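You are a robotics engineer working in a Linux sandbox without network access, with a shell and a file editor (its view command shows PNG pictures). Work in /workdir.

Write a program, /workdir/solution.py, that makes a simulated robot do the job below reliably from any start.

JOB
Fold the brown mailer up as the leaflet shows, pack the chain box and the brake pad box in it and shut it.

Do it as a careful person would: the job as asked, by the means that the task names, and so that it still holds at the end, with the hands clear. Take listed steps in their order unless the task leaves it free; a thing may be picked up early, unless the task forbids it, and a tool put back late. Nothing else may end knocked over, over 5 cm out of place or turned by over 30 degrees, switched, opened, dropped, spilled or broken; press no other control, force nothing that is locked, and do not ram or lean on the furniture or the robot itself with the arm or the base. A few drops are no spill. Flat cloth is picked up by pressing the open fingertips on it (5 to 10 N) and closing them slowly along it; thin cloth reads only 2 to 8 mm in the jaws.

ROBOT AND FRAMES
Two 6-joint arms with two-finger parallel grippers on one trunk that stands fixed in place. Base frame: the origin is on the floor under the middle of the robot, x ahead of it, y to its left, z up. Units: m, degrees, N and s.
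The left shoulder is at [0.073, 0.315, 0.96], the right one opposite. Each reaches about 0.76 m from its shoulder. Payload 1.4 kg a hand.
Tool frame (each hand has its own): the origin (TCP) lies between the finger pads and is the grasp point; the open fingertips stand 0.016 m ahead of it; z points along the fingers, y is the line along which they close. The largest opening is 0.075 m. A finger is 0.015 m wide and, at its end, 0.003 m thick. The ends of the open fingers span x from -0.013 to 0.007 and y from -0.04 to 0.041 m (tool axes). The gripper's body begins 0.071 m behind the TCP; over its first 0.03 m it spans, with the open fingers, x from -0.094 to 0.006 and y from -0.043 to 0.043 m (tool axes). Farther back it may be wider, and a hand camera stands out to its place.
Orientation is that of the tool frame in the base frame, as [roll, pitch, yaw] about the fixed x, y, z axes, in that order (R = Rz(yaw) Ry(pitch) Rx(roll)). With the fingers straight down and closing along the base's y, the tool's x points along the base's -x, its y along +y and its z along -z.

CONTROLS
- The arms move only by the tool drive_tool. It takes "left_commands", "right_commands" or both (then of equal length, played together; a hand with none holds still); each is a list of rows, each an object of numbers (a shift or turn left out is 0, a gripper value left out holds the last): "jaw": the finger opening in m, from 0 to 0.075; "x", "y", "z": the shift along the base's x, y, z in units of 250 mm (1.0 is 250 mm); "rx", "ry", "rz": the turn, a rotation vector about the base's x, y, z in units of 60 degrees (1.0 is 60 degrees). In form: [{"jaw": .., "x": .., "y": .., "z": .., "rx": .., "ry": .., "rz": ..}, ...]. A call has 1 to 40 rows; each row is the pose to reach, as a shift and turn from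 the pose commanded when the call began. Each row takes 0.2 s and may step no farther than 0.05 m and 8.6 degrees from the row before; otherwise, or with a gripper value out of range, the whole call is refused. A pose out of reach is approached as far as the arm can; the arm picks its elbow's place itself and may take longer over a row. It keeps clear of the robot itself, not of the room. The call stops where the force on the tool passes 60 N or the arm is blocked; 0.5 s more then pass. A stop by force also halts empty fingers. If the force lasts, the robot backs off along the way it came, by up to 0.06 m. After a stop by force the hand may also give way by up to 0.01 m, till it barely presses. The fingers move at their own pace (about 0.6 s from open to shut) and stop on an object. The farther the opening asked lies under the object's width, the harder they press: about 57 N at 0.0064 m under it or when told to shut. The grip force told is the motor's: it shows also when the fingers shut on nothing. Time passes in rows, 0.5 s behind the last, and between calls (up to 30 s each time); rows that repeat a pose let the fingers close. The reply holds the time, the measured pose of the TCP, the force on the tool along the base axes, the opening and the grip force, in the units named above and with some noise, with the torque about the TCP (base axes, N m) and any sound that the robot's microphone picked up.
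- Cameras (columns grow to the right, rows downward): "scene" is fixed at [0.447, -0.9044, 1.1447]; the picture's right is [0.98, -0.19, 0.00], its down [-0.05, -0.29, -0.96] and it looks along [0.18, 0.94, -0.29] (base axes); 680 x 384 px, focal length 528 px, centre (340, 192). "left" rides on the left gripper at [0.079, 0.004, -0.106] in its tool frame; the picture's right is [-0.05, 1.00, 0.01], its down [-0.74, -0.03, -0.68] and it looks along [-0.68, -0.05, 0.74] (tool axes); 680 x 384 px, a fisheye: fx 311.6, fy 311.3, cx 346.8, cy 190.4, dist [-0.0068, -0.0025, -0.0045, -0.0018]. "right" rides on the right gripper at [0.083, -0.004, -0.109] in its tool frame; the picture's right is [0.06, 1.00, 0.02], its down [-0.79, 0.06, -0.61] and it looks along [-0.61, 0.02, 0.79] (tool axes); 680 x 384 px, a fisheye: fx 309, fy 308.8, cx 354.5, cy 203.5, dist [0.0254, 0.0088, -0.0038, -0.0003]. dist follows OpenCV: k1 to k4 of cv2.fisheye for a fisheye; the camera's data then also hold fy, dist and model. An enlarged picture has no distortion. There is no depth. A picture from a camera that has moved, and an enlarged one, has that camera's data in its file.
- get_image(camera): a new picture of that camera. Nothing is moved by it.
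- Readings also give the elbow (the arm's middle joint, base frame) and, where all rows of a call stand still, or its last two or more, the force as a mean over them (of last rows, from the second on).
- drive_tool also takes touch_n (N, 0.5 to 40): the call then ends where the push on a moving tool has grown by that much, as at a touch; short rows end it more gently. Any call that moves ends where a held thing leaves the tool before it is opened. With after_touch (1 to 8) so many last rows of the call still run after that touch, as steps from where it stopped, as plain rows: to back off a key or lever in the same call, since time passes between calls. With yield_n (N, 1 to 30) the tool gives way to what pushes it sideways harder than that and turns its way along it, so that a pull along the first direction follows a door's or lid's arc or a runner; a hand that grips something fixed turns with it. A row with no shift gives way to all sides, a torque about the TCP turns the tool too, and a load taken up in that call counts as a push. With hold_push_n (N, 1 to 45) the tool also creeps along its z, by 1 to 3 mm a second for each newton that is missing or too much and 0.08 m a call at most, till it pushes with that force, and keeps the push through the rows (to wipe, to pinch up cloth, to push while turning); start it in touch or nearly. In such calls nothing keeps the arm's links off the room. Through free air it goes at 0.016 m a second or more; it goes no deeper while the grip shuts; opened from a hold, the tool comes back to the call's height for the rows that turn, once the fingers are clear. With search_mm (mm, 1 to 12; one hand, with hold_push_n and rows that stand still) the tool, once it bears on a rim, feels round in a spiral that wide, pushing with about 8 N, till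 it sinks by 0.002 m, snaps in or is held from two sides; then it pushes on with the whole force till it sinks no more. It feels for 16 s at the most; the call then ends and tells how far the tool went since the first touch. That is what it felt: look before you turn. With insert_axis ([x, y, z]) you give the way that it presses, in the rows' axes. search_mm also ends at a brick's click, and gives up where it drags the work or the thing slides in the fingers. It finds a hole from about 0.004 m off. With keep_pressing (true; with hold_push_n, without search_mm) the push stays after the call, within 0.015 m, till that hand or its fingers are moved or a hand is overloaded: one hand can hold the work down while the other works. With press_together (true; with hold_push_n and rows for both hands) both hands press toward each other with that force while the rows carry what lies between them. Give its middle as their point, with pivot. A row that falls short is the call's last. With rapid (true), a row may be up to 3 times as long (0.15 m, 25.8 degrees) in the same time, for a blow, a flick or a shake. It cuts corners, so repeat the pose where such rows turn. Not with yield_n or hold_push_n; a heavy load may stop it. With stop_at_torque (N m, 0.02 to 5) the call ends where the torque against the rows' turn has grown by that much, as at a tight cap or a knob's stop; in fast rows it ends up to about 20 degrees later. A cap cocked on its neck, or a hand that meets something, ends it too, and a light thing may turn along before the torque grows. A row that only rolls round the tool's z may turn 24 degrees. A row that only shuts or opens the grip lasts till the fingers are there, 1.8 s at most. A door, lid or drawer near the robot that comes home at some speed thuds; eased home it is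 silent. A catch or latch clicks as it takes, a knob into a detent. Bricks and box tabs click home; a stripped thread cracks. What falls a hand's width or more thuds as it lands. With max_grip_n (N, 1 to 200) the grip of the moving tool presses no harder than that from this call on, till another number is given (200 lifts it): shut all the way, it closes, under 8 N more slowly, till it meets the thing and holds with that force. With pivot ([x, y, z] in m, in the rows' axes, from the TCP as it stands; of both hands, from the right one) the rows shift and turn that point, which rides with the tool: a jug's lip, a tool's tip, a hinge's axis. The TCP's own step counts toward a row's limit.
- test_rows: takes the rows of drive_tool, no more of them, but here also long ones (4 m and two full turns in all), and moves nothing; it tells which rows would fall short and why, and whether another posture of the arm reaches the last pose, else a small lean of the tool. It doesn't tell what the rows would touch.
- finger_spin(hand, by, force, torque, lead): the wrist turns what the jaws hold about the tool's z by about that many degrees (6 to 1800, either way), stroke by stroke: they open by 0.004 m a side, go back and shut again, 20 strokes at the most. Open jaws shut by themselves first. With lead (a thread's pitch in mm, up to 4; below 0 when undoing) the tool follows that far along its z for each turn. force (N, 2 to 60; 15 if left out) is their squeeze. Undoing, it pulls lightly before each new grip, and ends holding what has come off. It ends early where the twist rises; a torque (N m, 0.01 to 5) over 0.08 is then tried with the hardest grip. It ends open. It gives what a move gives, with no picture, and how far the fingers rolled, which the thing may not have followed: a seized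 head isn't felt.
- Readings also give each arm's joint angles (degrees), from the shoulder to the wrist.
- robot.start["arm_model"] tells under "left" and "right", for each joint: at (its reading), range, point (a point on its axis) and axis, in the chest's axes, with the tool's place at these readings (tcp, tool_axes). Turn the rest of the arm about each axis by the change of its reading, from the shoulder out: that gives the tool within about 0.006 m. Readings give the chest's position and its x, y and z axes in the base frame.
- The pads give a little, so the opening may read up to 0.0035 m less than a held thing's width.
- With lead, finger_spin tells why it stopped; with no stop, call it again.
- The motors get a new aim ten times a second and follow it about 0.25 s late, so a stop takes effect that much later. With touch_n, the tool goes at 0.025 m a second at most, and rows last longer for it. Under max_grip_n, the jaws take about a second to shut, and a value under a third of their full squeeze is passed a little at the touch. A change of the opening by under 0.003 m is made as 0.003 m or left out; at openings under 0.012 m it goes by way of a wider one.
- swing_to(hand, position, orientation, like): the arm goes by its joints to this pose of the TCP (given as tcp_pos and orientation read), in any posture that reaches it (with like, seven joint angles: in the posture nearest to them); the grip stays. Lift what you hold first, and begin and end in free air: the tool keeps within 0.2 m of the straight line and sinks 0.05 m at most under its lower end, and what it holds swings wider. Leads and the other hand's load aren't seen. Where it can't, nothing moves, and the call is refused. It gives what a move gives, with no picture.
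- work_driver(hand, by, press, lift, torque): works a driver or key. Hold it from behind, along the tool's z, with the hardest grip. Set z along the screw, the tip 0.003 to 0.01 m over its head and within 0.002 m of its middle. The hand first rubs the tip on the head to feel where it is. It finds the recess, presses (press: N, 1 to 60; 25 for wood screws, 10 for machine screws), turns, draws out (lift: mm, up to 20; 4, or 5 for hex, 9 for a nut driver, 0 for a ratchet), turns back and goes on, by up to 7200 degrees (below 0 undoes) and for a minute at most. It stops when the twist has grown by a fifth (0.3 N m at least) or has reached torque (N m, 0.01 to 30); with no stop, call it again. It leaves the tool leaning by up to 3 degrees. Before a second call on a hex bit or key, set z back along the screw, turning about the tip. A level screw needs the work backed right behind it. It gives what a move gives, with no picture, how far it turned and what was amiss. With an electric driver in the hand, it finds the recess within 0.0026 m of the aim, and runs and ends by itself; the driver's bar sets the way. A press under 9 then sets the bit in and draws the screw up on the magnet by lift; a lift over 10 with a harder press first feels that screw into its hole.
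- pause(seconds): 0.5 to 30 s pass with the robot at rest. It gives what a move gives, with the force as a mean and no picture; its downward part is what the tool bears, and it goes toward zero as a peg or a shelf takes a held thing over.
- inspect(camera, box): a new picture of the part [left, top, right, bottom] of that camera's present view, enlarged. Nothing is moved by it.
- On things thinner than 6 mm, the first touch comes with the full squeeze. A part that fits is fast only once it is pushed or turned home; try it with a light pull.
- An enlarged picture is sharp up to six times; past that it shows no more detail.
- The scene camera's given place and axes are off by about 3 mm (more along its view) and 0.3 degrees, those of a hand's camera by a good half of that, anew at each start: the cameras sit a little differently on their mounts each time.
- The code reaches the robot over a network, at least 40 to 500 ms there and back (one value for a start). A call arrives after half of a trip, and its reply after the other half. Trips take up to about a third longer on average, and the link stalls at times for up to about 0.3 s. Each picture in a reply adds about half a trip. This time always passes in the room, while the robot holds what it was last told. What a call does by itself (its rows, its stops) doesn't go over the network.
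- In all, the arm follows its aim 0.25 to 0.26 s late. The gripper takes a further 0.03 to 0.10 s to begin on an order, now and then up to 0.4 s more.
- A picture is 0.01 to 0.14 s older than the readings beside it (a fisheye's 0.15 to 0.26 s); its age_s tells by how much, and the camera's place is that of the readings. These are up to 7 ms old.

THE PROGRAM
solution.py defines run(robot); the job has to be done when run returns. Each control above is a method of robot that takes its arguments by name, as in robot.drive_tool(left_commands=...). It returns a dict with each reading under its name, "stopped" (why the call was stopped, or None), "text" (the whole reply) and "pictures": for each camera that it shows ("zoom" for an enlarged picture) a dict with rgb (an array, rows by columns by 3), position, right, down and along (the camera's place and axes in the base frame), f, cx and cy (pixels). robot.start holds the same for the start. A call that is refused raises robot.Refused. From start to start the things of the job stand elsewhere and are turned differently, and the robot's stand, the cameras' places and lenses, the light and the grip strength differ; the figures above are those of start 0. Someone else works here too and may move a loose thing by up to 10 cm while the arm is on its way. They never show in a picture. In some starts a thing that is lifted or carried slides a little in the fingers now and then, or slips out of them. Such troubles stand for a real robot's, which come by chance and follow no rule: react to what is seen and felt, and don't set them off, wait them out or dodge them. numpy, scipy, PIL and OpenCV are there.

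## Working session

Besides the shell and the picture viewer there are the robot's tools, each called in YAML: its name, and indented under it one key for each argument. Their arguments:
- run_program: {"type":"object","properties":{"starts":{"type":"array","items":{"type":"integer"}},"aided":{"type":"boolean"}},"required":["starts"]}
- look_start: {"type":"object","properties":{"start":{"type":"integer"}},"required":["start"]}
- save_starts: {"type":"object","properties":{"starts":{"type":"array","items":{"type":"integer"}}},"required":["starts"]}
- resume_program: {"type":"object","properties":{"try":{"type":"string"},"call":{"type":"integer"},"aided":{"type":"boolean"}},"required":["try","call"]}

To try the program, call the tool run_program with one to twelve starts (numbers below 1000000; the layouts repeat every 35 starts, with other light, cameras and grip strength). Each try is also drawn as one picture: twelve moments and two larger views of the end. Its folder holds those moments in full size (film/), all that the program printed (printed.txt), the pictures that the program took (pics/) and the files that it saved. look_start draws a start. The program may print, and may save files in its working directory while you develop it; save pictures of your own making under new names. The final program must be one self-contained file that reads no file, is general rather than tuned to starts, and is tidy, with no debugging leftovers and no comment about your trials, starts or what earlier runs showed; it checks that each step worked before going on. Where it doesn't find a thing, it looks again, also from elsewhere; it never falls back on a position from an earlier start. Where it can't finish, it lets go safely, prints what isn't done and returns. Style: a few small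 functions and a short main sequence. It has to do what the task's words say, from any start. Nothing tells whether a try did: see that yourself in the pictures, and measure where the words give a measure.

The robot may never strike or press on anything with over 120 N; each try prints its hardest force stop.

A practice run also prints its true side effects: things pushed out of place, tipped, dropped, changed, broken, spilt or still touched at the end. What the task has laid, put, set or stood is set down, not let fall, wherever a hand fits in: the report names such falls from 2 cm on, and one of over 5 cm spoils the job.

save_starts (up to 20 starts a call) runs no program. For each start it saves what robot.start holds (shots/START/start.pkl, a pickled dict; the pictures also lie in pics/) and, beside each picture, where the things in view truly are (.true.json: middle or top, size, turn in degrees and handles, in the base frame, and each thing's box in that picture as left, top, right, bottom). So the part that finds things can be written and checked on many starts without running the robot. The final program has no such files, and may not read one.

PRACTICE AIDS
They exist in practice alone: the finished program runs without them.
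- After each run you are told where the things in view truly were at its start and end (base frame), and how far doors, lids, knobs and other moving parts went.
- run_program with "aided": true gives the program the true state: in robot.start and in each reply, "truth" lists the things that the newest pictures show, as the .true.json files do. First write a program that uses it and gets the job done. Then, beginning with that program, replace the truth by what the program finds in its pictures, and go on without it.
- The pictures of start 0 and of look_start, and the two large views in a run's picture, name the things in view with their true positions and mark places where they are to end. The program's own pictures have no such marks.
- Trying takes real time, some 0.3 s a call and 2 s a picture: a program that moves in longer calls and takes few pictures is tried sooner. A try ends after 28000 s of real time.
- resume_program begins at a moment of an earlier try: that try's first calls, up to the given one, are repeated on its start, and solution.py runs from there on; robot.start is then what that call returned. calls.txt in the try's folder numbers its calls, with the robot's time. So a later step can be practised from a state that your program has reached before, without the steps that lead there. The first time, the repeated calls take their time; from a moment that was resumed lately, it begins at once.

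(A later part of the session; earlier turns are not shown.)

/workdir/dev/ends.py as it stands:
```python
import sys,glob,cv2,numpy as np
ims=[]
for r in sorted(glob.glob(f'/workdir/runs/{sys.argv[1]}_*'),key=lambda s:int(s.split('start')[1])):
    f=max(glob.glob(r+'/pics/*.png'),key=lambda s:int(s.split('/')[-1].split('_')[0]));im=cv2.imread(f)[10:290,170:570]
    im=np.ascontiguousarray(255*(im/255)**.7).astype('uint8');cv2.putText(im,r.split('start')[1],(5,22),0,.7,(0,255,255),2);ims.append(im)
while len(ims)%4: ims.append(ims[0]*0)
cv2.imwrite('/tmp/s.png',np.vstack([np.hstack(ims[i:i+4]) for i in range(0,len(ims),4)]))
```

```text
truly, parts that move: brown mailer left inner wall turns from 90 (shut) to 0 (open) degrees: 0 at the start, -0.2 to 109.2 on the way, 88 at the end; brown mailer left wall top turns from 90 (shut) to 0 (open) degrees: 0 at the start, -0.3 to 99.9 on the way, 91.4 at the end; brown mailer left back ear turns from 90 (shut) to 0 (open) degrees: 0 at the start, -7.9 to 142.7 on the way, 89.5 at the end; brown mailer left lid wing turns from 90 (shut) to 0 (open) degrees: 0 at the start, -0.1 to 158.8 on the way, 94.7 at the end; brown mailer left outer wall turns from 90 (shut) to 0 (open) degrees: -0 at the start, -5.1 to 90.4 on the way, 89.6 at the end; brown mailer left front ear turns from 90 (shut) to 0 (open) degrees: -0 at the start, -11.5 to 142.2 on the way, 89.5 at the end; brown mailer front wall turns from 90 (shut) to 0 (open) degrees: 0 at the start, -0.1 to 140.4 on the way, 89.2 at the end; brown mailer right front ear turns from 90 (shut) to 0 (open) degrees: -0 at the start, -11.5 to 145.6 on the way, 89.5 at the end

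start 112: the program ran to its end; ended at 1427 s after 704 calls; force stops 0; side effects: none; picture: runs/110_start112/film.png
truly, at the start (base frame, m): brown mailer middle [0.392, -0.135, 0.734], turned -43.0 degrees; chain box middle [0.402, 0.237, 0.742], turned -143.0 degrees; brown mailer inside top [0.394, -0.133, 0.735], turned -43.0 degrees; brake pad box middle [0.435, -0.438, 0.741], turned 167.0 degrees; brown mailer left inner wall middle [0.25, -0.002, 0.734], turned to -0.0 degrees (shut 90.0, open 0.0); brown mailer left wall top middle [0.275, -0.026, 0.734], turned to -0.0 degrees (shut 90.0, open 0.0); brown mailer left outer wall middle [0.301, -0.05, 0.734], turned to -0.0 degrees (shut 90.0, open 0.0); brown mailer left back ear middle [0.367, 0.004, 0.734], turned to 0.0 degrees (shut 90.0, open 0.0); brown mailer left lid wing middle [0.431, 0.06, 0.734], turned to 0.0 degrees (shut 90.0, open 0.0); brown mailer left front ear middle [0.251, -0.119, 0.734], turned to -0.0 degrees (shut 90.0, open 0.0); brown mailer back wall middle [0.45, -0.073, 0.734], turned to -0.0 degrees (shut 90.0, open 0.0); brown mailer lid middle [0.508, -0.012, 0.734], turned to -0.0 degrees (shut 90.0, open 0.0); brown mailer front wall middle [0.333, -0.197, 0.734], turned to 0.0 degrees (shut 90.0, open 0.0); brown mailer tuck flap middle [0.563, 0.046, 0.734], turned to -0.0 degrees (shut 90.0, open 0.0); brown mailer right back ear middle [0.532, -0.152, 0.734], turned to 0.0 degrees (shut 90.0, open 0.0); brown mailer right lid wing middle [0.585, -0.084, 0.734], turned to 0.0 degrees (shut 90.0, open 0.0)
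truly, at the end (base frame, m): brown mailer middle [0.407, -0.009, 0.734], turned -88.0 degrees; chain box middle [0.421, -0.008, 0.745], turned 91.0 degrees; brown mailer inside top [0.411, -0.009, 0.735], turned -88.0 degrees; brake pad box middle [0.414, -0.011, 0.763], turned -88.0 degrees; brown mailer right wall top middle [0.41, -0.099, 0.797], turned to 87.5 degrees (shut 90.0, open 0.0); brown mailer left wall top middle [0.403, 0.081, 0.797], turned to 90.9 degrees (shut 90.0, open 0.0); brown mailer right outer wall middle [0.41, -0.102, 0.766], turned to 89.6 degrees (shut 90.0, open 0.0); brown mailer right inner wall middle [0.41, -0.095, 0.766], turned to 91.8 degrees (shut 90.0, open 0.0); brown mailer left outer wall middle [0.403, 0.085, 0.766], turned to 89.6 degrees (shut 90.0, open 0.0); brown mailer right lid wing middle [0.411, -0.089, 0.772], turned to 95.1 degrees (shut 90.0, open 0.0); brown mailer left inner wall middle [0.403, 0.078, 0.766], turned to 88.4 degrees (shut 90.0, open 0.0); brown mailer left lid wing middle [0.404, 0.074, 0.772], turned to 89.1 degrees (shut 90.0, open 0.0); red towel middle [0.694, 0.452, 0.748], its own corners [[0.726, 0.391, 0.733], [0.787, 0.461, 0.733], [0.606, 0.487, 0.733], [0.612, 0.326, 0.733]], 35% lying open
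truly, parts that move: brown mailer left inner wall turns from 90 (shut) to 0 (open) degrees: -0 at the start, -0.2 to 104 on the way, 88.4 at the end; brown mailer left wall top turns from 90 (shut) to 0 (open) degrees: -0 at the start, -0.2 to 99.5 on the way, 90.9 at the end; brown mailer left outer wall turns from 90 (shut) to 0 (open) degrees: -0 at the start, -1.9 to 90.5 on the way, 89.6 at the end; brown mailer left back ear turns from 90 (shut) to 0 (open) degrees: 0 at the start, -12.8 to 140 on the way, 89.5 at the end; brown mailer left lid wing turns from 90 (shut) to 0 (open) degrees: 0 at the start, 0 to 161.3 on the way, 89.1 at the end; brown mailer left front ear turns from 90 (shut) to 0 (open) degrees: -0 at the start, -22.7 to 143 on the way, 89.5 at the end; brown mailer back wall turns from 90 (shut) to 0 (open) degrees: -0 at the start, -0 to 142.3 on the way, 91 at the end; brown mailer lid turns from 90 (shut) to 0 (open) degrees: -0 at the start, -11.8 to 91.5 on the way, 91.5 at the end

start 113: the program ran to its end; ended at 1700 s after 778 calls; force stops 0; side effects: none; picture: runs/110_start113/film.png
truly, at the start (base frame, m): brown mailer middle [0.462, 0.122, 0.732], turned -120.0 degrees; chain box middle [0.503, 0.391, 0.74], turned 71.0 degrees; brown mailer inside top [0.465, 0.12, 0.733], turned -120.0 degrees; brake pad box middle [0.515, -0.239, 0.739], turned 27.0 degrees; brown mailer right inner wall middle [0.364, -0.045, 0.732], turned to 0.0 degrees (shut 90.0, open 0.0); brown mailer right wall top middle [0.381, -0.016, 0.732], turned to 0.0 degrees (shut 90.0, open 0.0); brown mailer right outer wall middle [0.399, 0.015, 0.732], turned to -0.0 degrees (shut 90.0, open 0.0); brown mailer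 right front ear middle [0.332, 0.067, 0.732], turned to -0.0 degrees (shut 90.0, open 0.0); brown mailer right back ear middle [0.477, -0.018, 0.732], turned to 0.0 degrees (shut 90.0, open 0.0); brown mailer right lid wing middle [0.555, -0.054, 0.732], turned to 0.0 degrees (shut 90.0, open 0.0); brown mailer front wall middle [0.389, 0.165, 0.732], turned to 0.0 degrees (shut 90.0, open 0.0); brown mailer back wall middle [0.536, 0.079, 0.732], turned to -0.0 degrees (shut 90.0, open 0.0); brown mailer lid middle [0.608, 0.036, 0.732], turned to -0.0 degrees (shut 90.0, open 0.0); brown mailer tuck flap middle [0.677, -0.004, 0.732], turned to -0.0 degrees (shut 90.0, open 0.0); brown mailer left front ear middle [0.447, 0.263, 0.732], turned to -0.0 degrees (shut 90.0, open 0.0); brown mailer left outer wall middle [0.525, 0.23, 0.732], turned to -0.0 degrees (shut 90.0, open 0.0)
truly, at the end (base frame, m): brown mailer middle [0.412, 0.0, 0.732], turned -88.0 degrees; chain box middle [0.426, -0.001, 0.743], turned -89.0 degrees; brown mailer inside top [0.416, 0.001, 0.733], turned -88.0 degrees; brake pad box middle [0.421, 0.004, 0.761], turned 91.0 degrees; brown mailer left wall top middle [0.409, 0.091, 0.795], turned to 88.6 degrees (shut 90.0, open 0.0); brown mailer right wall top middle [0.415, -0.09, 0.795], turned to 91.7 degrees (shut 90.0, open 0.0); brown mailer left outer wall middle [0.409, 0.094, 0.764], turned to 89.6 degrees (shut 90.0, open 0.0); brown mailer left inner wall middle [0.409, 0.087, 0.764], turned to 90.7 degrees (shut 90.0, open 0.0); brown mailer right outer wall middle [0.415, -0.093, 0.764], turned to 89.6 degrees (shut 90.0, open 0.0); brown mailer left lid wing middle [0.41, 0.081, 0.77], turned to 94.0 degrees (shut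 90.0, open 0.0); brown mailer right inner wall middle [0.414, -0.086, 0.764], turned to 87.6 degrees (shut 90.0, open 0.0); brown mailer right lid wing middle [0.415, -0.08, 0.77], turned to 93.9 degrees (shut 90.0, open 0.0)
truly, parts that move: brown mailer right inner wall turns from 90 (shut) to 0 (open) degrees: 0 at the start, 0 to 113.4 on the way, 87.6 at the end; brown mailer right wall top turns from 90 (shut) to 0 (open) degrees: 0 at the start, -0.3 to 94.2 on the way, 91.7 at the end; brown mailer right outer wall turns from 90 (shut) to 0 (open) degrees: -0 at the start, -0 to 92.4 on the way, 89.6 at the end; brown mailer right front ear turns from 90 (shut) to 0 (open) degrees: -0 at the start, -6.4 to 142.4 on the way, 89.5 at the end; brown mailer right back ear turns from 90 (shut) to 0 (open) degrees: 0 at the start, -9.7 to 138.5 on the way, 89.5 at the end; brown mailer right lid wing turns from 90 (shut) to 0 (open) degrees: 0 at the start, -19.9 to 159.2 on the way, 93.9 at the end; brown mailer front wall turns from 90 (shut) to 0 (open) degrees: 0 at the start, 0 to 138 on the way, 89.2 at the end; brown mailer back wall turns from 90 (shut) to 0 (open) degrees: -0 at the start, -0 to 140.8 on the way, 91.1 at the end

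start 114: the program ran to its end; ended at 1632 s after 720 calls; force stops 0; side effects: none; picture: runs/110_start114/film.png
truly, at the start (base frame, m): brown mailer middle [0.423, -0.014, 0.733], turned -59.0 degrees; chain box middle [0.365, 0.384, 0.741], turned 170.0 degrees; brown mailer inside top [0.426, -0.012, 0.735], turned -59.0 degrees; brake pad box middle [0.393, -0.225, 0.74], turned -36.0 degrees; brown mailer left inner wall middle [0.322, 0.152, 0.733], turned to 0.0 degrees (shut 90.0, open 0.0); brown mailer left wall top middle [0.34, 0.122, 0.733], turned to 0.0 degrees (shut 90.0, open 0.0); brown mailer left outer wall middle [0.358, 0.093, 0.733], turned to -0.0 degrees (shut 90.0, open 0.0); brown mailer left back ear middle [0.435, 0.127, 0.733], turned to 0.0 degrees (shut 90.0, open 0.0); brown mailer left front ear middle [0.292, 0.039, 0.733], turned to -0.0 degrees (shut 90.0, open 0.0); brown mailer left lid wing middle [0.513, 0.164, 0.733], turned to 0.0 degrees (shut 90.0, open 0.0); brown mailer back wall middle [0.496, 0.031, 0.733], turned to -0.0 degrees (shut 90.0, open 0.0); brown mailer front wall middle [0.35, -0.058, 0.733], turned to 0.0 degrees (shut 90.0, open 0.0); brown mailer lid middle [0.568, 0.074, 0.733], turned to -0.0 degrees (shut 90.0, open 0.0); brown mailer tuck flap middle [0.636, 0.116, 0.733], turned to -0.0 degrees (shut 90.0, open 0.0); brown mailer right back ear middle [0.554, -0.067, 0.733], turned to 0.0 degrees (shut 90.0, open 0.0); brown mailer right outer wall middle [0.488, -0.121, 0.733], turned to -0.0 degrees (shut 90.0, open 0.0)
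truly, at the end (base frame, m): brown mailer middle [0.405, 0.004, 0.733], turned -90.0 degrees; chain box middle [0.421, 0.004, 0.744], turned 89.0 degrees; brown mailer inside top [0.409, 0.004, 0.735], turned -90.0 degrees; brake pad box middle [0.416, 0.003, 0.762], turned 90.0 degrees; red towel middle [0.553, 0.621, 0.747], its own corners [[0.594, 0.566, 0.732], [0.643, 0.646, 0.732], [0.46, 0.642, 0.732], [0.492, 0.484, 0.732]], 35% lying open; brown mailer left wall top middle [0.405, 0.094, 0.796], turned to 94.0 degrees (shut 90.0, open 0.0); brown mailer left outer wall middle [0.405, 0.097, 0.765], turned to 89.6 degrees (shut 90.0, open 0.0); brown mailer right wall top middle [0.406, -0.086, 0.796], turned to 92.2 degrees (shut 90.0, open 0.0); brown mailer left inner wall middle [0.405, 0.09, 0.765], turned to 85.3 degrees (shut 90.0, open 0.0); brown mailer left lid wing middle [0.407, 0.085, 0.771], turned to 93.2 degrees (shut 90.0, open 0.0); brown mailer right outer wall middle [0.406, -0.09, 0.765], turned to 89.6 degrees (shut 90.0, open 0.0); brown mailer right inner wall middle [0.406, -0.082, 0.765], turned to 87.1 degrees (shut 90.0, open 0.0); brown mailer right lid wing middle [0.407, -0.076, 0.771], turned to 94.3 degrees (shut 90.0, open 0.0)
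truly, parts that move: brown mailer left inner wall turns from 90 (shut) to 0 (open) degrees: 0 at the start, -0.5 to 105.1 on the way, 85.3 at the end; brown mailer left wall top turns from 90 (shut) to 0 (open) degrees: 0 at the start, -0.6 to 99.7 on the way, 94 at the end; brown mailer left outer wall turns from 90 (shut) to 0 (open) degrees: -0 at the start, -1.9 to 90.4 on the way, 89.6 at the end; brown mailer left back ear turns from 90 (shut) to 0 (open) degrees: 0 at the start, -10.9 to 143.4 on the way, 89.5 at the end; brown mailer left front ear turns from 90 (shut) to 0 (open) degrees: -0 at the start, -18.9 to 142.4 on the way, 89.5 at the end; brown mailer left lid wing turns from 90 (shut) to 0 (open) degrees: 0 at the start, 0 to 157.6 on the way, 93.2 at the end; brown mailer back wall turns from 90 (shut) to 0 (open) degrees: -0 at the start, -0 to 141.4 on the way, 91 at the end; brown mailer front wall turns from 90 (shut) to 0 (open) degrees: 0 at the start, 0 to 143.2 on the way, 89.3 at the end

start 115: the program ran to its end; ended at 1566 s after 705 calls; force stops 0; side effects: none; picture: runs/110_start115/film.png
truly, at the start (base frame, m): brown mailer middle [0.331, 0.026, 0.742], turned -104.0 degrees; chain box middle [0.27, 0.413, 0.75], turned -180.0 degrees; brown mailer inside top [0.335, 0.025, 0.743], turned -104.0 degrees; brake pad box middle [0.413, -0.234, 0.749], turned 34.0 degrees; brown mailer right outer wall middle [0.3, -0.095, 0.742], turned to -0.0 degrees (shut 90.0, open 0.0); brown mailer right wall top middle [0.292, -0.129, 0.742], turned to 0.0 degrees (shut 90.0, open 0.0); brown mailer left inner wall middle [0.379, 0.214, 0.742], turned to 0.0 degrees (shut 90.0, open 0.0); brown mailer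 left wall top middle [0.371, 0.181, 0.742], turned to 0.0 degrees (shut 90.0, open 0.0); brown mailer right back ear middle [0.385, -0.105, 0.742], turned to 0.0 degrees (shut 90.0, open 0.0); brown mailer right inner wall middle [0.283, -0.162, 0.742], turned to 0.0 degrees (shut 90.0, open 0.0); brown mailer left outer wall middle [0.362, 0.147, 0.742], turned to -0.0 degrees (shut 90.0, open 0.0); brown mailer left front ear middle [0.278, 0.157, 0.742], turned to -0.0 degrees (shut 90.0, open 0.0); brown mailer right front ear middle [0.222, -0.063, 0.742], turned to -0.0 degrees (shut 90.0, open 0.0); brown mailer back wall middle [0.414, 0.005, 0.742], turned to -0.0 degrees (shut 90.0, open 0.0); brown mailer left back ear middle [0.441, 0.115, 0.742], turned to 0.0 degrees (shut 90.0, open 0.0); brown mailer right lid wing middle [0.47, -0.118, 0.742], turned to 0.0 degrees (shut 90.0, open 0.0)
truly, at the end (base frame, m): brown mailer middle [0.409, 0.005, 0.742], turned -88.0 degrees; chain box middle [0.422, 0.002, 0.753], turned 93.0 degrees; brown mailer inside top [0.413, 0.005, 0.743], turned -88.0 degrees; brake pad box middle [0.419, 0.008, 0.771], turned 90.0 degrees; red towel middle [0.547, 0.606, 0.756], its own corners [[0.588, 0.55, 0.741], [0.638, 0.629, 0.741], [0.455, 0.628, 0.741], [0.485, 0.47, 0.741]], 35% lying open; brown mailer left wall top middle [0.407, 0.096, 0.805], turned to 92.1 degrees (shut 90.0, open 0.0); brown mailer left outer wall middle [0.407, 0.099, 0.774], turned to 89.6 degrees (shut 90.0, open 0.0); brown mailer right wall top middle [0.412, -0.085, 0.805], turned to 92.3 degrees (shut 90.0, open 0.0); brown mailer left inner wall middle [0.407, 0.092, 0.774], turned to 87.3 degrees (shut 90.0, open 0.0); brown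 mailer left lid wing middle [0.408, 0.085, 0.779], turned to 95.3 degrees (shut 90.0, open 0.0); brown mailer right outer wall middle [0.412, -0.088, 0.774], turned to 89.6 degrees (shut 90.0, open 0.0); brown mailer right inner wall middle [0.412, -0.081, 0.774], turned to 87.0 degrees (shut 90.0, open 0.0); brown mailer right lid wing middle [0.413, -0.075, 0.779], turned to 94.5 degrees (shut 90.0, open 0.0)
truly, parts that move: brown mailer right outer wall turns from 90 (shut) to 0 (open) degrees: -0 at the start, -0 to 91.3 on the way, 89.6 at the end; brown mailer right wall top turns from 90 (shut) to 0 (open) degrees: 0 at the start, -0.6 to 94 on the way, 92.3 at the end; brown mailer left inner wall turns from 90 (shut) to 0 (open) degrees: 0 at the start, -1 to 101.1 on the way, 87.3 at the end; brown mailer left wall top turns from 90 (shut) to 0 (open) degrees: 0 at the start, -1.2 to 99.8 on the way, 92.1 at the end; brown mailer right back ear turns from 90 (shut) to 0 (open) degrees: 0 at the start, -12.5 to 143.8 on the way, 89.5 at the end; brown mailer right inner wall turns from 90 (shut) to 0 (open) degrees: 0 at the start, -0.4 to 110.5 on the way, 87 at the end; brown mailer left outer wall turns from 90 (shut) to 0 (open) degrees: -0 at the start, -1.7 to 90.4 on the way, 89.6 at the end; brown mailer left front ear turns from 90 (shut) to 0 (open) degrees: -0 at the start, -24.2 to 143.5 on the way, 89.5 at the end

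start 116: the program ran to its end; ended at 1396 s after 674 calls; force stops 0; side effects: none; picture: runs/110_start116/film.png
truly, at the start (base frame, m): brown mailer middle [0.388, 0.0, 0.743], turned -80.0 degrees; chain box middle [0.465, 0.323, 0.751], turned -77.0 degrees; brown mailer inside top [0.392, 0.001, 0.745], turned -80.0 degrees; brake pad box middle [0.444, -0.307, 0.75], turned -68.0 degrees; brown mailer left inner wall middle [0.353, 0.191, 0.743], turned to 0.0 degrees (shut 90.0, open 0.0); brown mailer left wall top middle [0.359, 0.157, 0.743], turned to 0.0 degrees (shut 90.0, open 0.0); brown mailer right inner wall middle [0.424, -0.191, 0.743], turned to 0.0 degrees (shut 90.0, open 0.0); brown mailer right front ear middle [0.326, -0.127, 0.743], turned to -0.0 degrees (shut 90.0, open 0.0); brown mailer right wall top middle [0.417, -0.157, 0.743], turned to 0.0 degrees (shut 90.0, open 0.0); brown mailer left outer wall middle [0.366, 0.123, 0.743], turned to -0.0 degrees (shut 90.0, open 0.0); brown mailer left front ear middle [0.285, 0.097, 0.743], turned to -0.0 degrees (shut 90.0, open 0.0)
truly, at the end (base frame, m): brown mailer middle [0.434, 0.005, 0.743], turned -88.0 degrees; chain box middle [0.449, 0.007, 0.754], turned -88.0 degrees; brown mailer inside top [0.438, 0.006, 0.745], turned -88.0 degrees; brake pad box middle [0.442, 0.01, 0.772], turned 92.0 degrees; brown mailer left wall top middle [0.431, 0.096, 0.806], turned to 90.5 degrees (shut 90.0, open 0.0); brown mailer left outer wall middle [0.43, 0.099, 0.775], turned to 89.6 degrees (shut 90.0, open 0.0); brown mailer right wall top middle [0.437, -0.085, 0.806], turned to 91.7 degrees (shut 90.0, open 0.0); brown mailer left inner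 wall middle [0.431, 0.092, 0.775], turned to 88.8 degrees (shut 90.0, open 0.0); brown mailer left lid wing middle [0.432, 0.088, 0.781], turned to 89.1 degrees (shut 90.0, open 0.0); brown mailer right inner wall middle [0.437, -0.081, 0.775], turned to 87.7 degrees (shut 90.0, open 0.0); brown mailer right lid wing middle [0.438, -0.076, 0.781], turned to 91.7 degrees (shut 90.0, open 0.0)
truly, parts that move: brown mailer left inner wall turns from 90 (shut) to 0 (open) degrees: 0 at the start, -0.3 to 110.3 on the way, 88.8 at the end; brown mailer left wall top turns from 90 (shut) to 0 (open) degrees: 0 at the start, -0.6 to 99.8 on the way, 90.5 at the end; brown mailer right inner wall turns from 90 (shut) to 0 (open) degrees: 0 at the start, 0 to 111.3 on the way, 87.7 at the end; brown mailer right front ear turns from 90 (shut) to 0 (open) degrees: -0 at the start, -21.9 to 145.3 on the way, 89.5 at the end; brown mailer right wall top turns from 90 (shut) to 0 (open) degrees: 0 at the start, -0.4 to 94.1 on the way, 91.7 at the end; brown mailer left outer wall turns from 90 (shut) to 0 (open) degrees: -0 at the start, -1.9 to 90.4 on the way, 89.6 at the end; brown mailer left front ear turns from 90 (shut) to 0 (open) degrees: -0 at the start, -21.9 to 143.4 on the way, 89.5 at the end; brown mailer right outer wall turns from 90 (shut) to 0 (open) degrees: -0 at the start, -0 to 90.5 on the way, 89.6 at the end

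start 117: the program ran to its end; ended at 1729 s after 852 calls; force stops 0; side effects: none; picture: runs/110_start117/film.png
truly, at the start (base frame, m): brown mailer middle [0.468, 0.126, 0.733], turned -135.0 degrees; chain box middle [0.471, 0.374, 0.741], turned 92.0 degrees; brown mailer inside top [0.471, 0.123, 0.735], turned -135.0 degrees; brake pad box middle [0.488, -0.305, 0.74], turned -13.0 degrees; brown mailer front wall middle [0.407, 0.186, 0.733], turned to 0.0 degrees (shut 90.0, open 0.0); brown mailer right front ear middle [0.328, 0.104, 0.733], turned to -0.0 degrees (shut 90.0, open 0.0); brown mailer left front ear middle [0.488, 0.266, 0.733], turned to -0.0 degrees (shut 90.0, open 0.0); brown mailer right outer wall middle [0.38, 0.037, 0.733], turned to -0.0 degrees (shut 90.0, open 0.0); brown mailer right wall top middle [0.356, 0.012, 0.733], turned to 0.0 degrees (shut 90.0, open 0.0); brown mailer left outer wall middle [0.556, 0.215, 0.733], turned to -0.0 degrees (shut 90.0, open 0.0); brown mailer right inner wall middle [0.332, -0.012, 0.733], turned to 0.0 degrees (shut 90.0, open 0.0); brown mailer left wall top middle [0.58, 0.24, 0.733], turned to 0.0 degrees (shut 90.0, open 0.0); brown mailer back wall middle [0.529, 0.066, 0.733], turned to -0.0 degrees (shut 90.0, open 0.0); brown mailer left inner wall middle [0.604, 0.264, 0.733], turned to 0.0 degrees (shut 90.0, open 0.0); brown mailer right back ear middle [0.448, -0.014, 0.733], turned to 0.0 degrees (shut 90.0, open 0.0); brown mailer left back ear middle [0.608, 0.148, 0.733], turned to 0.0 degrees (shut 90.0, open 0.0)
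truly, at the end (base frame, m): brown mailer middle [0.406, -0.002, 0.733], turned -88.0 degrees; chain box middle [0.422, -0.004, 0.744], turned 91.0 degrees; brown mailer inside top [0.41, -0.002, 0.735], turned -88.0 degrees; brake pad box middle [0.416, -0.005, 0.762], turned 90.0 degrees; brown mailer left wall top middle [0.404, 0.088, 0.796], turned to 90.0 degrees (shut 90.0, open 0.0); brown mailer right wall top middle [0.409, -0.092, 0.796], turned to 91.8 degrees (shut 90.0, open 0.0); brown mailer left outer wall middle [0.403, 0.091, 0.765], turned to 89.6 degrees (shut 90.0, open 0.0); brown mailer right outer wall middle [0.409, -0.096, 0.765], turned to 89.6 degrees (shut 90.0, open 0.0); brown mailer left inner wall middle [0.404, 0.084, 0.765], turned to 89.3 degrees (shut 90.0, open 0.0); brown mailer right inner wall middle [0.409, -0.089, 0.765], turned to 87.5 degrees (shut 90.0, open 0.0); brown mailer left lid wing middle [0.405, 0.079, 0.771], turned to 91.3 degrees (shut 90.0, open 0.0); brown mailer right lid wing middle [0.41, -0.082, 0.771], turned to 94.7 degrees (shut 90.0, open 0.0)
truly, parts that move: brown mailer front wall turns from 90 (shut) to 0 (open) degrees: 0 at the start, 0 to 144.3 on the way, 89.2 at the end; brown mailer right front ear turns from 90 (shut) to 0 (open) degrees: -0 at the start, -21.9 to 144.5 on the way, 89.5 at the end; brown mailer left front ear turns from 90 (shut) to 0 (open) degrees: -0 at the start, -21.9 to 144.9 on the way, 89.5 at the end; brown mailer right outer wall turns from 90 (shut) to 0 (open) degrees: -0 at the start, -0 to 90.9 on the way, 89.6 at the end; brown mailer right wall top turns from 90 (shut) to 0 (open) degrees: 0 at the start, -0.6 to 94.3 on the way, 91.8 at the end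; brown mailer left outer wall turns from 90 (shut) to 0 (open) degrees: -0 at the start, -1.6 to 90.4 on the way, 89.6 at the end; brown mailer right inner wall turns from 90 (shut) to 0 (open) degrees: 0 at the start, -1.4 to 110.7 on the way, 87.5 at the end; brown mailer left wall top turns from 90 (shut) to 0 (open) degrees: 0 at the start, -0.3 to 99.7 on the way, 90 at the end

start 118: the program ran to its end; ended at 1410 s after 645 calls; force stops 0; side effects: none; picture: runs/110_start118/film.png
truly, at the start (base frame, m): brown mailer middle [0.421, 0.018, 0.748], turned -94.0 degrees; chain box middle [0.41, 0.432, 0.756], turned -71.0 degrees; brown mailer inside top [0.425, 0.018, 0.749], turned -94.0 degrees; brake pad box middle [0.425, -0.266, 0.754], turned -121.0 degrees; brown mailer right front ear middle [0.329, -0.089, 0.748], turned to -0.0 degrees (shut 90.0, open 0.0); brown mailer left front ear middle [0.346, 0.138, 0.748], turned to -0.0 degrees (shut 90.0, open 0.0); brown mailer right outer wall middle [0.412, -0.107, 0.748], turned to -0.0 degrees (shut 90.0, open 0.0); brown mailer right wall top middle [0.409, -0.141, 0.748], turned to 0.0 degrees (shut 90.0, open 0.0); brown mailer left inner wall middle [0.436, 0.212, 0.748], turned to 0.0 degrees (shut 90.0, open 0.0); brown mailer left wall top middle [0.434, 0.177, 0.748], turned to 0.0 degrees (shut 90.0, open 0.0); brown mailer front wall middle [0.336, 0.024, 0.748], turned to 0.0 degrees (shut 90.0, open 0.0); brown mailer right inner wall middle [0.407, -0.176, 0.748], turned to 0.0 degrees (shut 90.0, open 0.0); brown mailer left outer wall middle [0.431, 0.143, 0.748], turned to -0.0 degrees (shut 90.0, open 0.0); brown mailer right back ear middle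 [0.497, -0.102, 0.748], turned to 0.0 degrees (shut 90.0, open 0.0); brown mailer left back ear middle [0.514, 0.125, 0.748], turned to 0.0 degrees (shut 90.0, open 0.0); brown mailer back wall middle [0.507, 0.011, 0.748], turned to -0.0 degrees (shut 90.0, open 0.0)
truly, at the end (base frame, m): brown mailer middle [0.418, 0.004, 0.748], turned -88.0 degrees; chain box middle [0.434, 0.002, 0.759], turned -88.0 degrees; brown mailer inside top [0.422, 0.004, 0.749], turned -88.0 degrees; brake pad box middle [0.431, 0.008, 0.776], turned -88.0 degrees; brown mailer left wall top middle [0.415, 0.094, 0.81], turned to 92.9 degrees (shut 90.0, open 0.0); brown mailer right wall top middle [0.422, -0.087, 0.811], turned to 90.3 degrees (shut 90.0, open 0.0); brown mailer left outer wall middle [0.415, 0.097, 0.779], turned to 89.6 degrees (shut 90.0, open 0.0); red towel middle [0.571, 0.635, 0.762], its own corners [[0.611, 0.579, 0.747], [0.662, 0.656, 0.747], [0.48, 0.659, 0.747], [0.507, 0.5, 0.747]], 35% lying open; brown mailer right front ear middle [0.391, -0.088, 0.778], turned to 89.5 degrees (shut 90.0, open 0.0); brown mailer left inner wall middle [0.415, 0.09, 0.779], turned to 86.4 degrees (shut 90.0, open 0.0); brown mailer right outer wall middle [0.422, -0.09, 0.779], turned to 89.6 degrees (shut 90.0, open 0.0); brown mailer left lid wing middle [0.416, 0.084, 0.785], turned to 95.0 degrees (shut 90.0, open 0.0); brown mailer right inner wall middle [0.422, -0.083, 0.78], turned to 89.0 degrees (shut 90.0, open 0.0); brown mailer right lid wing middle [0.423, -0.077, 0.785], turned to 92.8 degrees (shut 90.0, open 0.0)
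truly, parts that move: brown mailer right front ear turns from 90 (shut) to 0 (open) degrees: -0 at the start, -14.3 to 142.5 on the way, 89.5 at the end; brown mailer left front ear turns from 90 (shut) to 0 (open) degrees: -0 at the start, -14.3 to 144.5 on the way, 89.5 at the end; brown mailer right outer wall turns from 90 (shut) to 0 (open) degrees: -0 at the start, -0 to 90.8 on the way, 89.6 at the end; brown mailer right wall top turns from 90 (shut) to 0 (open) degrees: 0 at the start, -0.3 to 92.5 on the way, 90.3 at the end; brown mailer left inner wall turns from 90 (shut) to 0 (open) degrees: 0 at the start, -0.4 to 98.7 on the way, 86.4 at the end; brown mailer left wall top turns from 90 (shut) to 0 (open) degrees: 0 at the start, -0.5 to 99.7 on the way, 92.9 at the end; brown mailer front wall turns from 90 (shut) to 0 (open) degrees: 0 at the start, 0 to 141.8 on the way, 89.2 at the end; brown mailer right inner wall turns from 90 (shut) to 0 (open) degrees: 0 at the start, 0 to 112.9 on the way, 89 at the end

start 119: the program ran to its end; ended at 1452 s after 665 calls; force stops 0; side effects: none; picture: runs/110_start119/film.png
truly, at the start (base frame, m): brown mailer middle [0.383, -0.099, 0.745], turned -51.0 degrees; chain box middle [0.36, 0.234, 0.753], turned 178.0 degrees; brown mailer inside top [0.386, -0.097, 0.746], turned -51.0 degrees; brake pad box middle [0.279, -0.382, 0.752], turned 62.0 degrees; brown mailer left inner wall middle [0.261, 0.052, 0.745], turned to 0.0 degrees (shut 90.0, open 0.0); brown mailer left wall top middle [0.283, 0.026, 0.745], turned to 0.0 degrees (shut 90.0, open 0.0); brown mailer left outer wall middle [0.305, -0.002, 0.745], turned to -0.0 degrees (shut 90.0, open 0.0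); brown mailer left front ear middle [0.246, -0.063, 0.745], turned to -0.0 degrees (shut 90.0, open 0.0); brown mailer front wall middle [0.316, -0.153, 0.745], turned to 0.0 degrees (shut 90.0, open 0.0); brown mailer left back ear middle [0.377, 0.042, 0.745], turned to 0.0 degrees (shut 90.0, open 0.0); brown mailer right front ear middle [0.388, -0.241, 0.745], turned to -0.0 degrees (shut 90.0, open 0.0); brown mailer left lid wing middle [0.449, 0.089, 0.745], turned to 0.0 degrees (shut 90.0, open 0.0); brown mailer right outer wall middle [0.461, -0.197, 0.745], turned to -0.0 degrees (shut 90.0, open 0.0); brown mailer back wall middle [0.45, -0.046, 0.745], turned to -0.0 degrees (shut 90.0, open 0.0); brown mailer right wall top middle [0.483, -0.224, 0.745], turned to 0.0 degrees (shut 90.0, open 0.0); brown mailer right inner wall middle [0.504, -0.251, 0.745], turned to 0.0 degrees (shut 90.0, open 0.0)
truly, at the end (base frame, m): brown mailer middle [0.412, 0.001, 0.745], turned -84.0 degrees; chain box middle [0.427, 0.004, 0.756], turned 97.0 degrees; brown mailer inside top [0.416, 0.001, 0.746], turned -84.0 degrees; brake pad box middle [0.429, 0.002, 0.774], turned 90.0 degrees; red towel middle [0.59, 0.452, 0.759], its own corners [[0.625, 0.392, 0.744], [0.682, 0.466, 0.744], [0.501, 0.482, 0.744], [0.515, 0.322, 0.744]], 35% lying open; brown mailer left wall top middle [0.403, 0.091, 0.808], turned to 88.0 degrees (shut 90.0, open 0.0); brown mailer right wall top middle [0.421, -0.089, 0.808], turned to 91.8 degrees (shut 90.0, open 0.0); brown mailer left outer wall middle [0.403, 0.094, 0.776], turned to 89.6 degrees (shut 90.0, open 0.0); brown mailer right outer wall middle [0.421, -0.092, 0.776], turned to 89.6 degrees (shut 90.0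, open 0.0); brown mailer left inner wall middle [0.404, 0.087, 0.777], turned to 91.8 degrees (shut 90.0, open 0.0); brown mailer left lid wing middle [0.405, 0.083, 0.782], turned to 88.9 degrees (shut 90.0, open 0.0); brown mailer right inner wall middle [0.42, -0.085, 0.777], turned to 87.5 degrees (shut 90.0, open 0.0); club jersey middle [0.662, -0.591, 0.779], its own corners (two of the hem, then the upper outer ends) [[0.582, -0.584, 0.745], [0.658, -0.568, 0.745], [0.676, -0.69, 0.744], [0.604, -0.516, 0.746]], the middle of its top edge [0.753, -0.647, 0.745], 17% lying open
truly, parts that move: brown mailer left inner wall turns from 90 (shut) to 0 (open) degrees: 0 at the start, -0.5 to 110.7 on the way, 91.8 at the end; brown mailer left wall top turns from 90 (shut) to 0 (open) degrees: 0 at the start, -0.5 to 100.1 on the way, 88 at the end; brown mailer left outer wall turns from 90 (shut) to 0 (open) degrees: -0 at the start, -1.5 to 90.4 on the way, 89.6 at the end; brown mailer left front ear turns from 90 (shut) to 0 (open) degrees: -0 at the start, -20.4 to 144.1 on the way, 89.5 at the end; brown mailer front wall turns from 90 (shut) to 0 (open) degrees: 0 at the start, 0 to 143.7 on the way, 89.2 at the end; brown mailer left back ear turns from 90 (shut) to 0 (open) degrees: 0 at the start, -8.3 to 139.4 on the way, 89.5 at the end; brown mailer right front ear turns from 90 (shut) to 0 (open) degrees: -0 at the start, -20.4 to 144.7 on the way, 89.5 at the end; brown mailer left lid wing turns from 90 (shut) to 0 (open) degrees: 0 at the start, -0.4 to 161 on the way, 88.9 at the end

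start 120: the program ran to its end; ended at 1429 s after 655 calls; force stops 0; side effects: none; picture: runs/110_start120/film.png
truly, at the start (base frame, m): brown mailer middle [0.436, 0.067, 0.742], turned -141.0 degrees; chain box middle [0.467, 0.339, 0.75], turned 106.0 degrees; brown mailer inside top [0.438, 0.064, 0.743], turned -141.0 degrees; brake pad box middle [0.406, -0.393, 0.75], turned 154.0 degrees; brown mailer front wall middle [0.382, 0.133, 0.742], turned to 0.0 degrees (shut 90.0, open 0.0); brown mailer right front ear middle [0.294, 0.06, 0.742], turned to -0.0 degrees (shut 90.0, open 0.0); brown mailer right outer wall middle [0.339, -0.012, 0.742], turned to -0.0 degrees (shut 90.0, open 0.0); brown mailer right wall top middle [0.312, -0.034, 0.742], turned to 0.0 degrees (shut 90.0, open 0.0); brown mailer left front ear middle [0.471, 0.204, 0.742], turned to -0.0 degrees (shut 90.0, open 0.0); brown mailer right inner wall middle [0.285, -0.056, 0.742], turned to 0.0 degrees (shut 90.0, open 0.0); brown mailer left outer wall middle [0.533, 0.146, 0.742], turned to -0.0 degrees (shut 90.0, open 0.0); brown mailer right back ear middle [0.4, -0.07, 0.742], turned to 0.0 degrees (shut 90.0, open 0.0); brown mailer back wall middle [0.49, 0.0, 0.742], turned to -0.0 degrees (shut 90.0, open 0.0); brown mailer left wall top middle [0.56, 0.168, 0.742], turned to 0.0 degrees (shut 90.0, open 0.0); brown mailer left back ear middle [0.577, 0.073, 0.742], turned to 0.0 degrees (shut 90.0, open 0.0); brown mailer left inner wall middle [0.586, 0.189, 0.742], turned to 0.0 degrees (shut 90.0, open 0.0)
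truly, at the end (base frame, m): brown mailer middle [0.432, -0.005, 0.742], turned -85.0 degrees; chain box middle [0.449, -0.005, 0.753], turned 95.0 degrees; brown mailer inside top [0.436, -0.005, 0.743], turned -85.0 degrees; brake pad box middle [0.442, -0.007, 0.772], turned -85.0 degrees; brown mailer left wall top middle [0.424, 0.085, 0.805], turned to 89.3 degrees (shut 90.0, open 0.0); brown mailer right wall top middle [0.441, -0.095, 0.805], turned to 91.8 degrees (shut 90.0, open 0.0); brown mailer left outer wall middle [0.423, 0.088, 0.774], turned to 89.6 degrees (shut 90.0, open 0.0); brown mailer right outer wall middle [0.441, -0.098, 0.774], turned to 89.6 degrees (shut 90.0, open 0.0); brown mailer left inner wall middle [0.424, 0.081, 0.774], turned to 90.1 degrees (shut 90.0, open 0.0); brown mailer right inner wall middle [0.44, -0.091, 0.774], turned to 87.5 degrees (shut 90.0, open 0.0); brown mailer left lid wing middle [0.426, 0.075, 0.78], turned to 94.9 degrees (shut 90.0, open 0.0); brown mailer right lid wing middle [0.441, -0.085, 0.78], turned to 94.5 degrees (shut 90.0, open 0.0); red towel middle [0.669, 0.474, 0.756], its own corners [[0.703, 0.414, 0.741], [0.762, 0.485, 0.741], [0.581, 0.508, 0.741], [0.59, 0.347, 0.741]], 35% lying open
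truly, parts that move: brown mailer front wall turns from 90 (shut) to 0 (open) degrees: 0 at the start, 0 to 142.5 on the way, 89.2 at the end; brown mailer right front ear turns from 90 (shut) to 0 (open) degrees: -0 at the start, -17.2 to 144.1 on the way, 89.5 at the end; brown mailer right outer wall turns from 90 (shut) to 0 (open) degrees: -0 at the start, -0 to 90.8 on the way, 89.6 at the end; brown mailer right wall top turns from 90 (shut) to 0 (open) degrees: 0 at the start, -0.3 to 94.1 on the way, 91.8 at the end; brown mailer left front ear turns from 90 (shut) to 0 (open) degrees: -0 at the start, -17.2 to 143.2 on the way, 89.5 at the end; brown mailer right inner wall turns from 90 (shut) to 0 (open) degrees: 0 at the start, 0 to 111.2 on the way, 87.5 at the end; brown mailer left outer wall turns from 90 (shut) to 0 (open) degrees: -0 at the start, -2 to 90.4 on the way, 89.6 at the end; brown mailer right back ear turns from 90 (shut) to 0 (open) degrees: 0 at the start, -9 to 140.9 on the way, 89.5 at the end
```

```bash
cd /workdir && cmp solution.py old/solution_106.py && echo identical; echo "--- printed:"; cat runs/110_*/printed.txt; echo "--- ends"; python dev/ends.py 110; echo "--- events"; for d in runs/110_start*; do echo "$d: $(ls $d/pics/*.png | wc -l) pics; $(grep -ciE 'thud|left the tool' $d/calls.txt) thud/left"; done; ls runs/110_start117; head -5 runs/110_start117/calls.txt; cat dev/allpics.py; cat dev/graspstat.py | head -40
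```

```text
identical
--- printed:
--- ends
--- events
runs/110_start109: 67 pics; 0 thud/left
runs/110_start110: 77 pics; 0 thud/left
runs/110_start111: 72 pics; 0 thud/left
runs/110_start112: 70 pics; 0 thud/left
runs/110_start113: 75 pics; 0 thud/left
runs/110_start114: 75 pics; 0 thud/left
runs/110_start115: 74 pics; 0 thud/left
runs/110_start116: 70 pics; 0 thud/left
runs/110_start117: 80 pics; 0 thud/left
runs/110_start118: 69 pics; 0 thud/left
runs/110_start119: 69 pics; 0 thud/left
runs/110_start120: 67 pics; 0 thud/left
calls.txt
film
film.png
pics
printed.txt
solution.py
1 1.4 s drive_tool
2 2.3 s swing_to
3 4.0 s drive_tool
4 4.8 s swing_to
5 6.0 s pause
import sys,glob,cv2,numpy as np
N=lambda s:int(s.split('/')[-1].split('_')[0])
a,b=map(int,sys.argv[2:4]);ims=[]
for f in sorted(glob.glob(f'/workdir/runs/{sys.argv[1]}/pics/*.png'),key=N):
    if a<=N(f)<=b:
        im=cv2.resize(cv2.imread(f)[0:320,130:610],(240,160),interpolation=cv2.INTER_AREA)
        im=np.ascontiguousarray(255*(im/255)**.7).astype('uint8');cv2.putText(im,f.split('/')[-1][:-4],(5,16),0,.5,(0,255,255),2);ims.append(im)
while len(ims)%7: ims.append(ims[0]*0)
cv2.imwrite(sys.argv[4] if len(sys.argv)>4 else '/tmp/s.png',np.vstack([np.hstack(ims[i:i+7]) for i in range(0,len(ims),7)]))
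from off import *
np.set_printoptions(precision=1)
R=[];keep=[]
for pat in sys.argv[1:]:
  for r in sorted(glob.glob(f'/workdir/runs/{pat}')):
    tr=open(r+'/trace.txt').read();N=[int(n)+2 for n in re.findall(r'#(\d+) take_box/look_at/glide',tr)]
    for n in N:
        V=lv(r.split('/')[-1],n,n+1)
        if not V: continue
        v=V[0];name=CHAIN if v.d['step'] in(0,14+('096' in r)) else PADS;p=spot_box(v,name);t=tplace(v,name)
        if p is None or t is None: continue
        u=heading(t[2])[:2];u*=np.sign(u@(v.camera[:2,3]-t[:2]));d=norm(v.camera[:3,3]-(*t[:2],18))
        R.append((name==CHAIN,d<220,(p-t)[:2]@u,(p-t)[:2]@(-u[1],u[0]),wrap(p[2]-t[2],180)));keep.append((v.run,v.n,name))
R=np.array(R);pickle.dump(keep,open('/tmp/grasp.pkl','wb'))
for c in(1,0):
    for k in(0,1):
        A=R[(R[:,0]==c)&(R[:,1]==k),2:];print('chain' if c else 'pads',(260,185)[k],len(A),A.mean(0),A.std(0),A.min(0),A.max(0))
```

View /tmp/s.png

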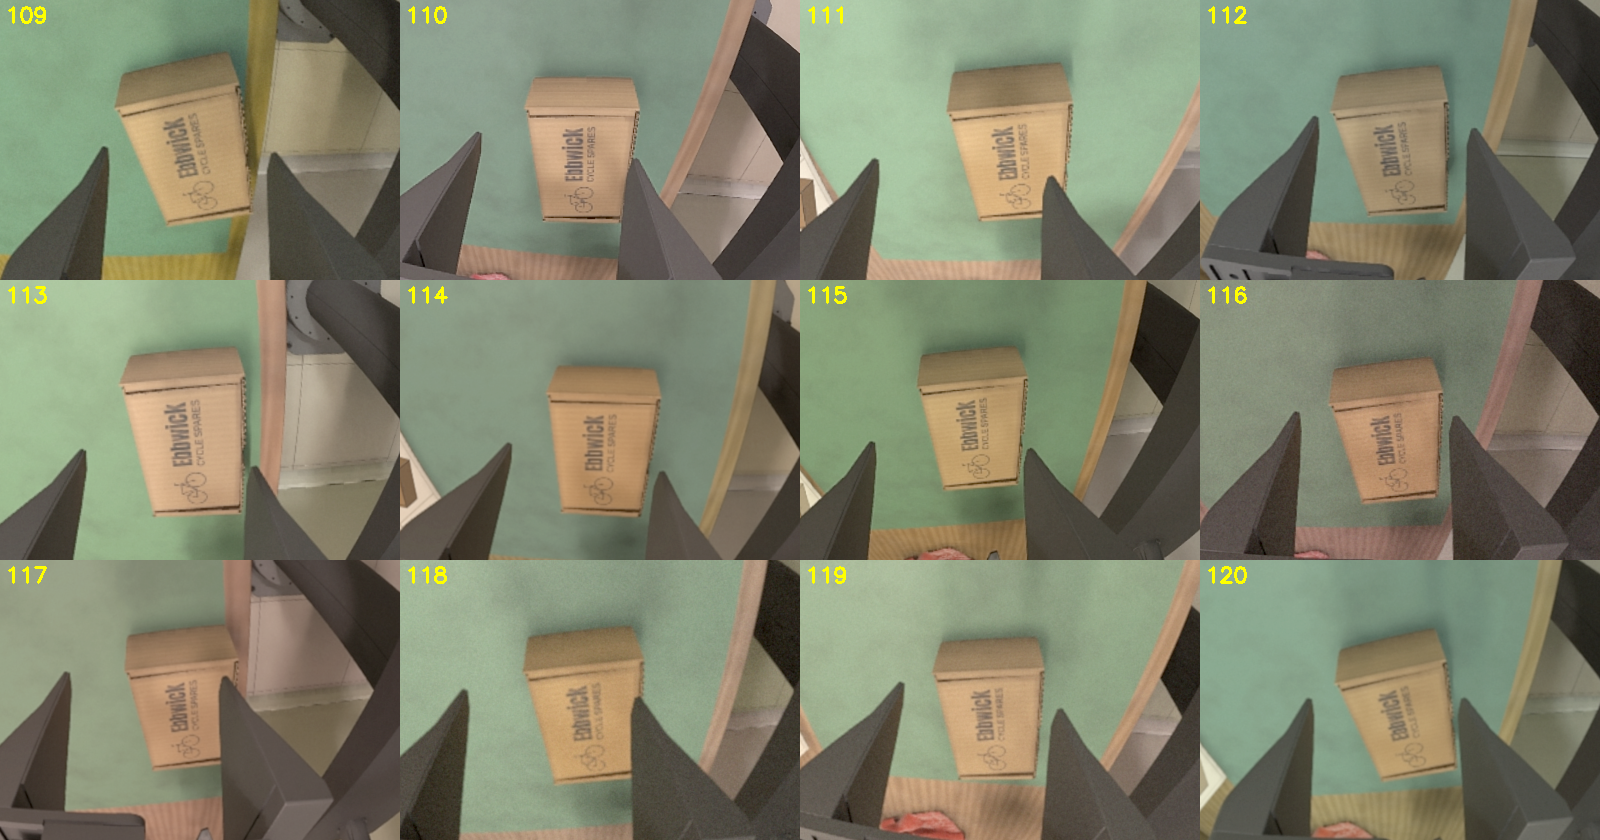

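```bash
cd /workdir && for s in 117 113 114 110 115; do python dev/allpics.py 110_start$s 21 999 /tmp/a$s.png; done; ls runs/110_start117/pics/*.png | sed 's/.*\///' | tr '\n' ' '
python - <<'E'
import glob,re
for d in sorted(glob.glob('/workdir/runs/110_start*')):
    L=[l.split() for l in open(d+'/calls.txt')]
    t=0;out=[]
    for l in L:
        tt=float(l[1])
        if l[3]=='pause' and tt-t>4.5: out.append('%d'%round(tt-t))
        elif l[3]=='get_image': out.append('.')
        t=tt
    print(d[-3:],' '.join(out).replace('. ','.'))
E
```

```text
000_left.png 000_right.png 000_scene.png 007_left.png 011_left.png 014_left.png 018_left.png 021_left.png 025_left.png 029_left.png 032_left.png 036_left.png 040_left.png 045_right.png 049_right.png 053_right.png 056_right.png 060_right.png 064_right.png 067_right.png 071_right.png 074_right.png 078_right.png 082_left.png 086_right.png 091_right.png 094_right.png 109_right.png 114_right.png 155_right.png 192_right.png 226_right.png 257_right.png 265_right.png 278_right.png 287_right.png 303_right.png 316_right.png 347_left.png 368_left.png 373_right.png 380_left.png 400_left.png 408_left.png 427_left.png 445_left.png 453_right.png 471_right.png 489_right.png 520_right.png 538_right.png 555_right.png 561_right.png 580_right.png 628_right.png 635_left.png 650_left.png 668_left.png 708_left.png 720_right.png 723_left.png 727_left.png 731_left.png 738_right.png 748_left.png 752_left.png 756_right.png 760_right.png 763_right.png 770_left.png 781_right.png 785_right.png 793_left.png 815_left.png 823_right.png 845_right.png 852_right.png 868_right.png 874_right.png 913_right.png 109 ..............................20 .21 ..13 .13 ..12 .12 .6 .7 12 12 ...6 13 13 .11 ..............12 ..13 ..21 ..20 6 .
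110 .............................20 .20 ..12 .12 ..13 .12 .6 .6 7 12 13 12 13 ......7 7 6 13 13 12 13 .10 ......................12 ..12 ..21 ..20 6 .
111 .................................21 .21 ..13 .13 ..13 .13 .6 .7 13 13 ....7 13 13 .11 ...............13 ..13 ..21 ..21 6 .
112 .................................21 .21 ..13 .12 ..12 .13 .6 .7 7 13 13 13 12 ...7 7 7 .11 ..............13 ..13 ..21 ..21 6 .
113 .................................20 .21 ..13 .12 ..13 .13 .6 .7 13 13 13 13 ...6 .7 12 13 12 13 ....7 13 13 13 12 .11 ..............13 ..13 ..21 ..21 6 .
114 ................................21 .21 ..13 .13 ..13 .13 .6 ..7 13 .....7 13 .11 ..............13 ..13 ..21 ..21 6 ...21 6 .
115 ................................21 .21 ...21 ..13 .13 ..13 .13 .6 ..7 13 ....7 .11 ..............13 ..13 ..21 ..21 6 .
116 ................................21 .20 ..13 .13 ..13 .13 .6 .7 7 12 12 ....7 6 7 13 13 .10 ..............13 ..13 ..21 ..20 6 .
117 ...................................21 .21 ...21 ..13 .13 ..13 .13 .6 ....6 .7 13 13 ....7 .11 ..............13 ..13 ..21 ..21 6 .
118 ................................21 .21 ..13 .13 ..13 .13 .6 .7 13 13 ...7 7 .11 ..............13 ..13 ..21 ..21 6 .
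119 ................................21 .21 ..13 .13 ..13 .13 .6 .7 13 13 ...7 7 13 13 .11 ..............13 ..13 ..21 ..21 6 .
120 ..............................21 .21 ..13 .13 ..13 .13 .6 .7 13 13 ...7 13 .11 ..............13 ..13 ..21 ..21 6 .
```

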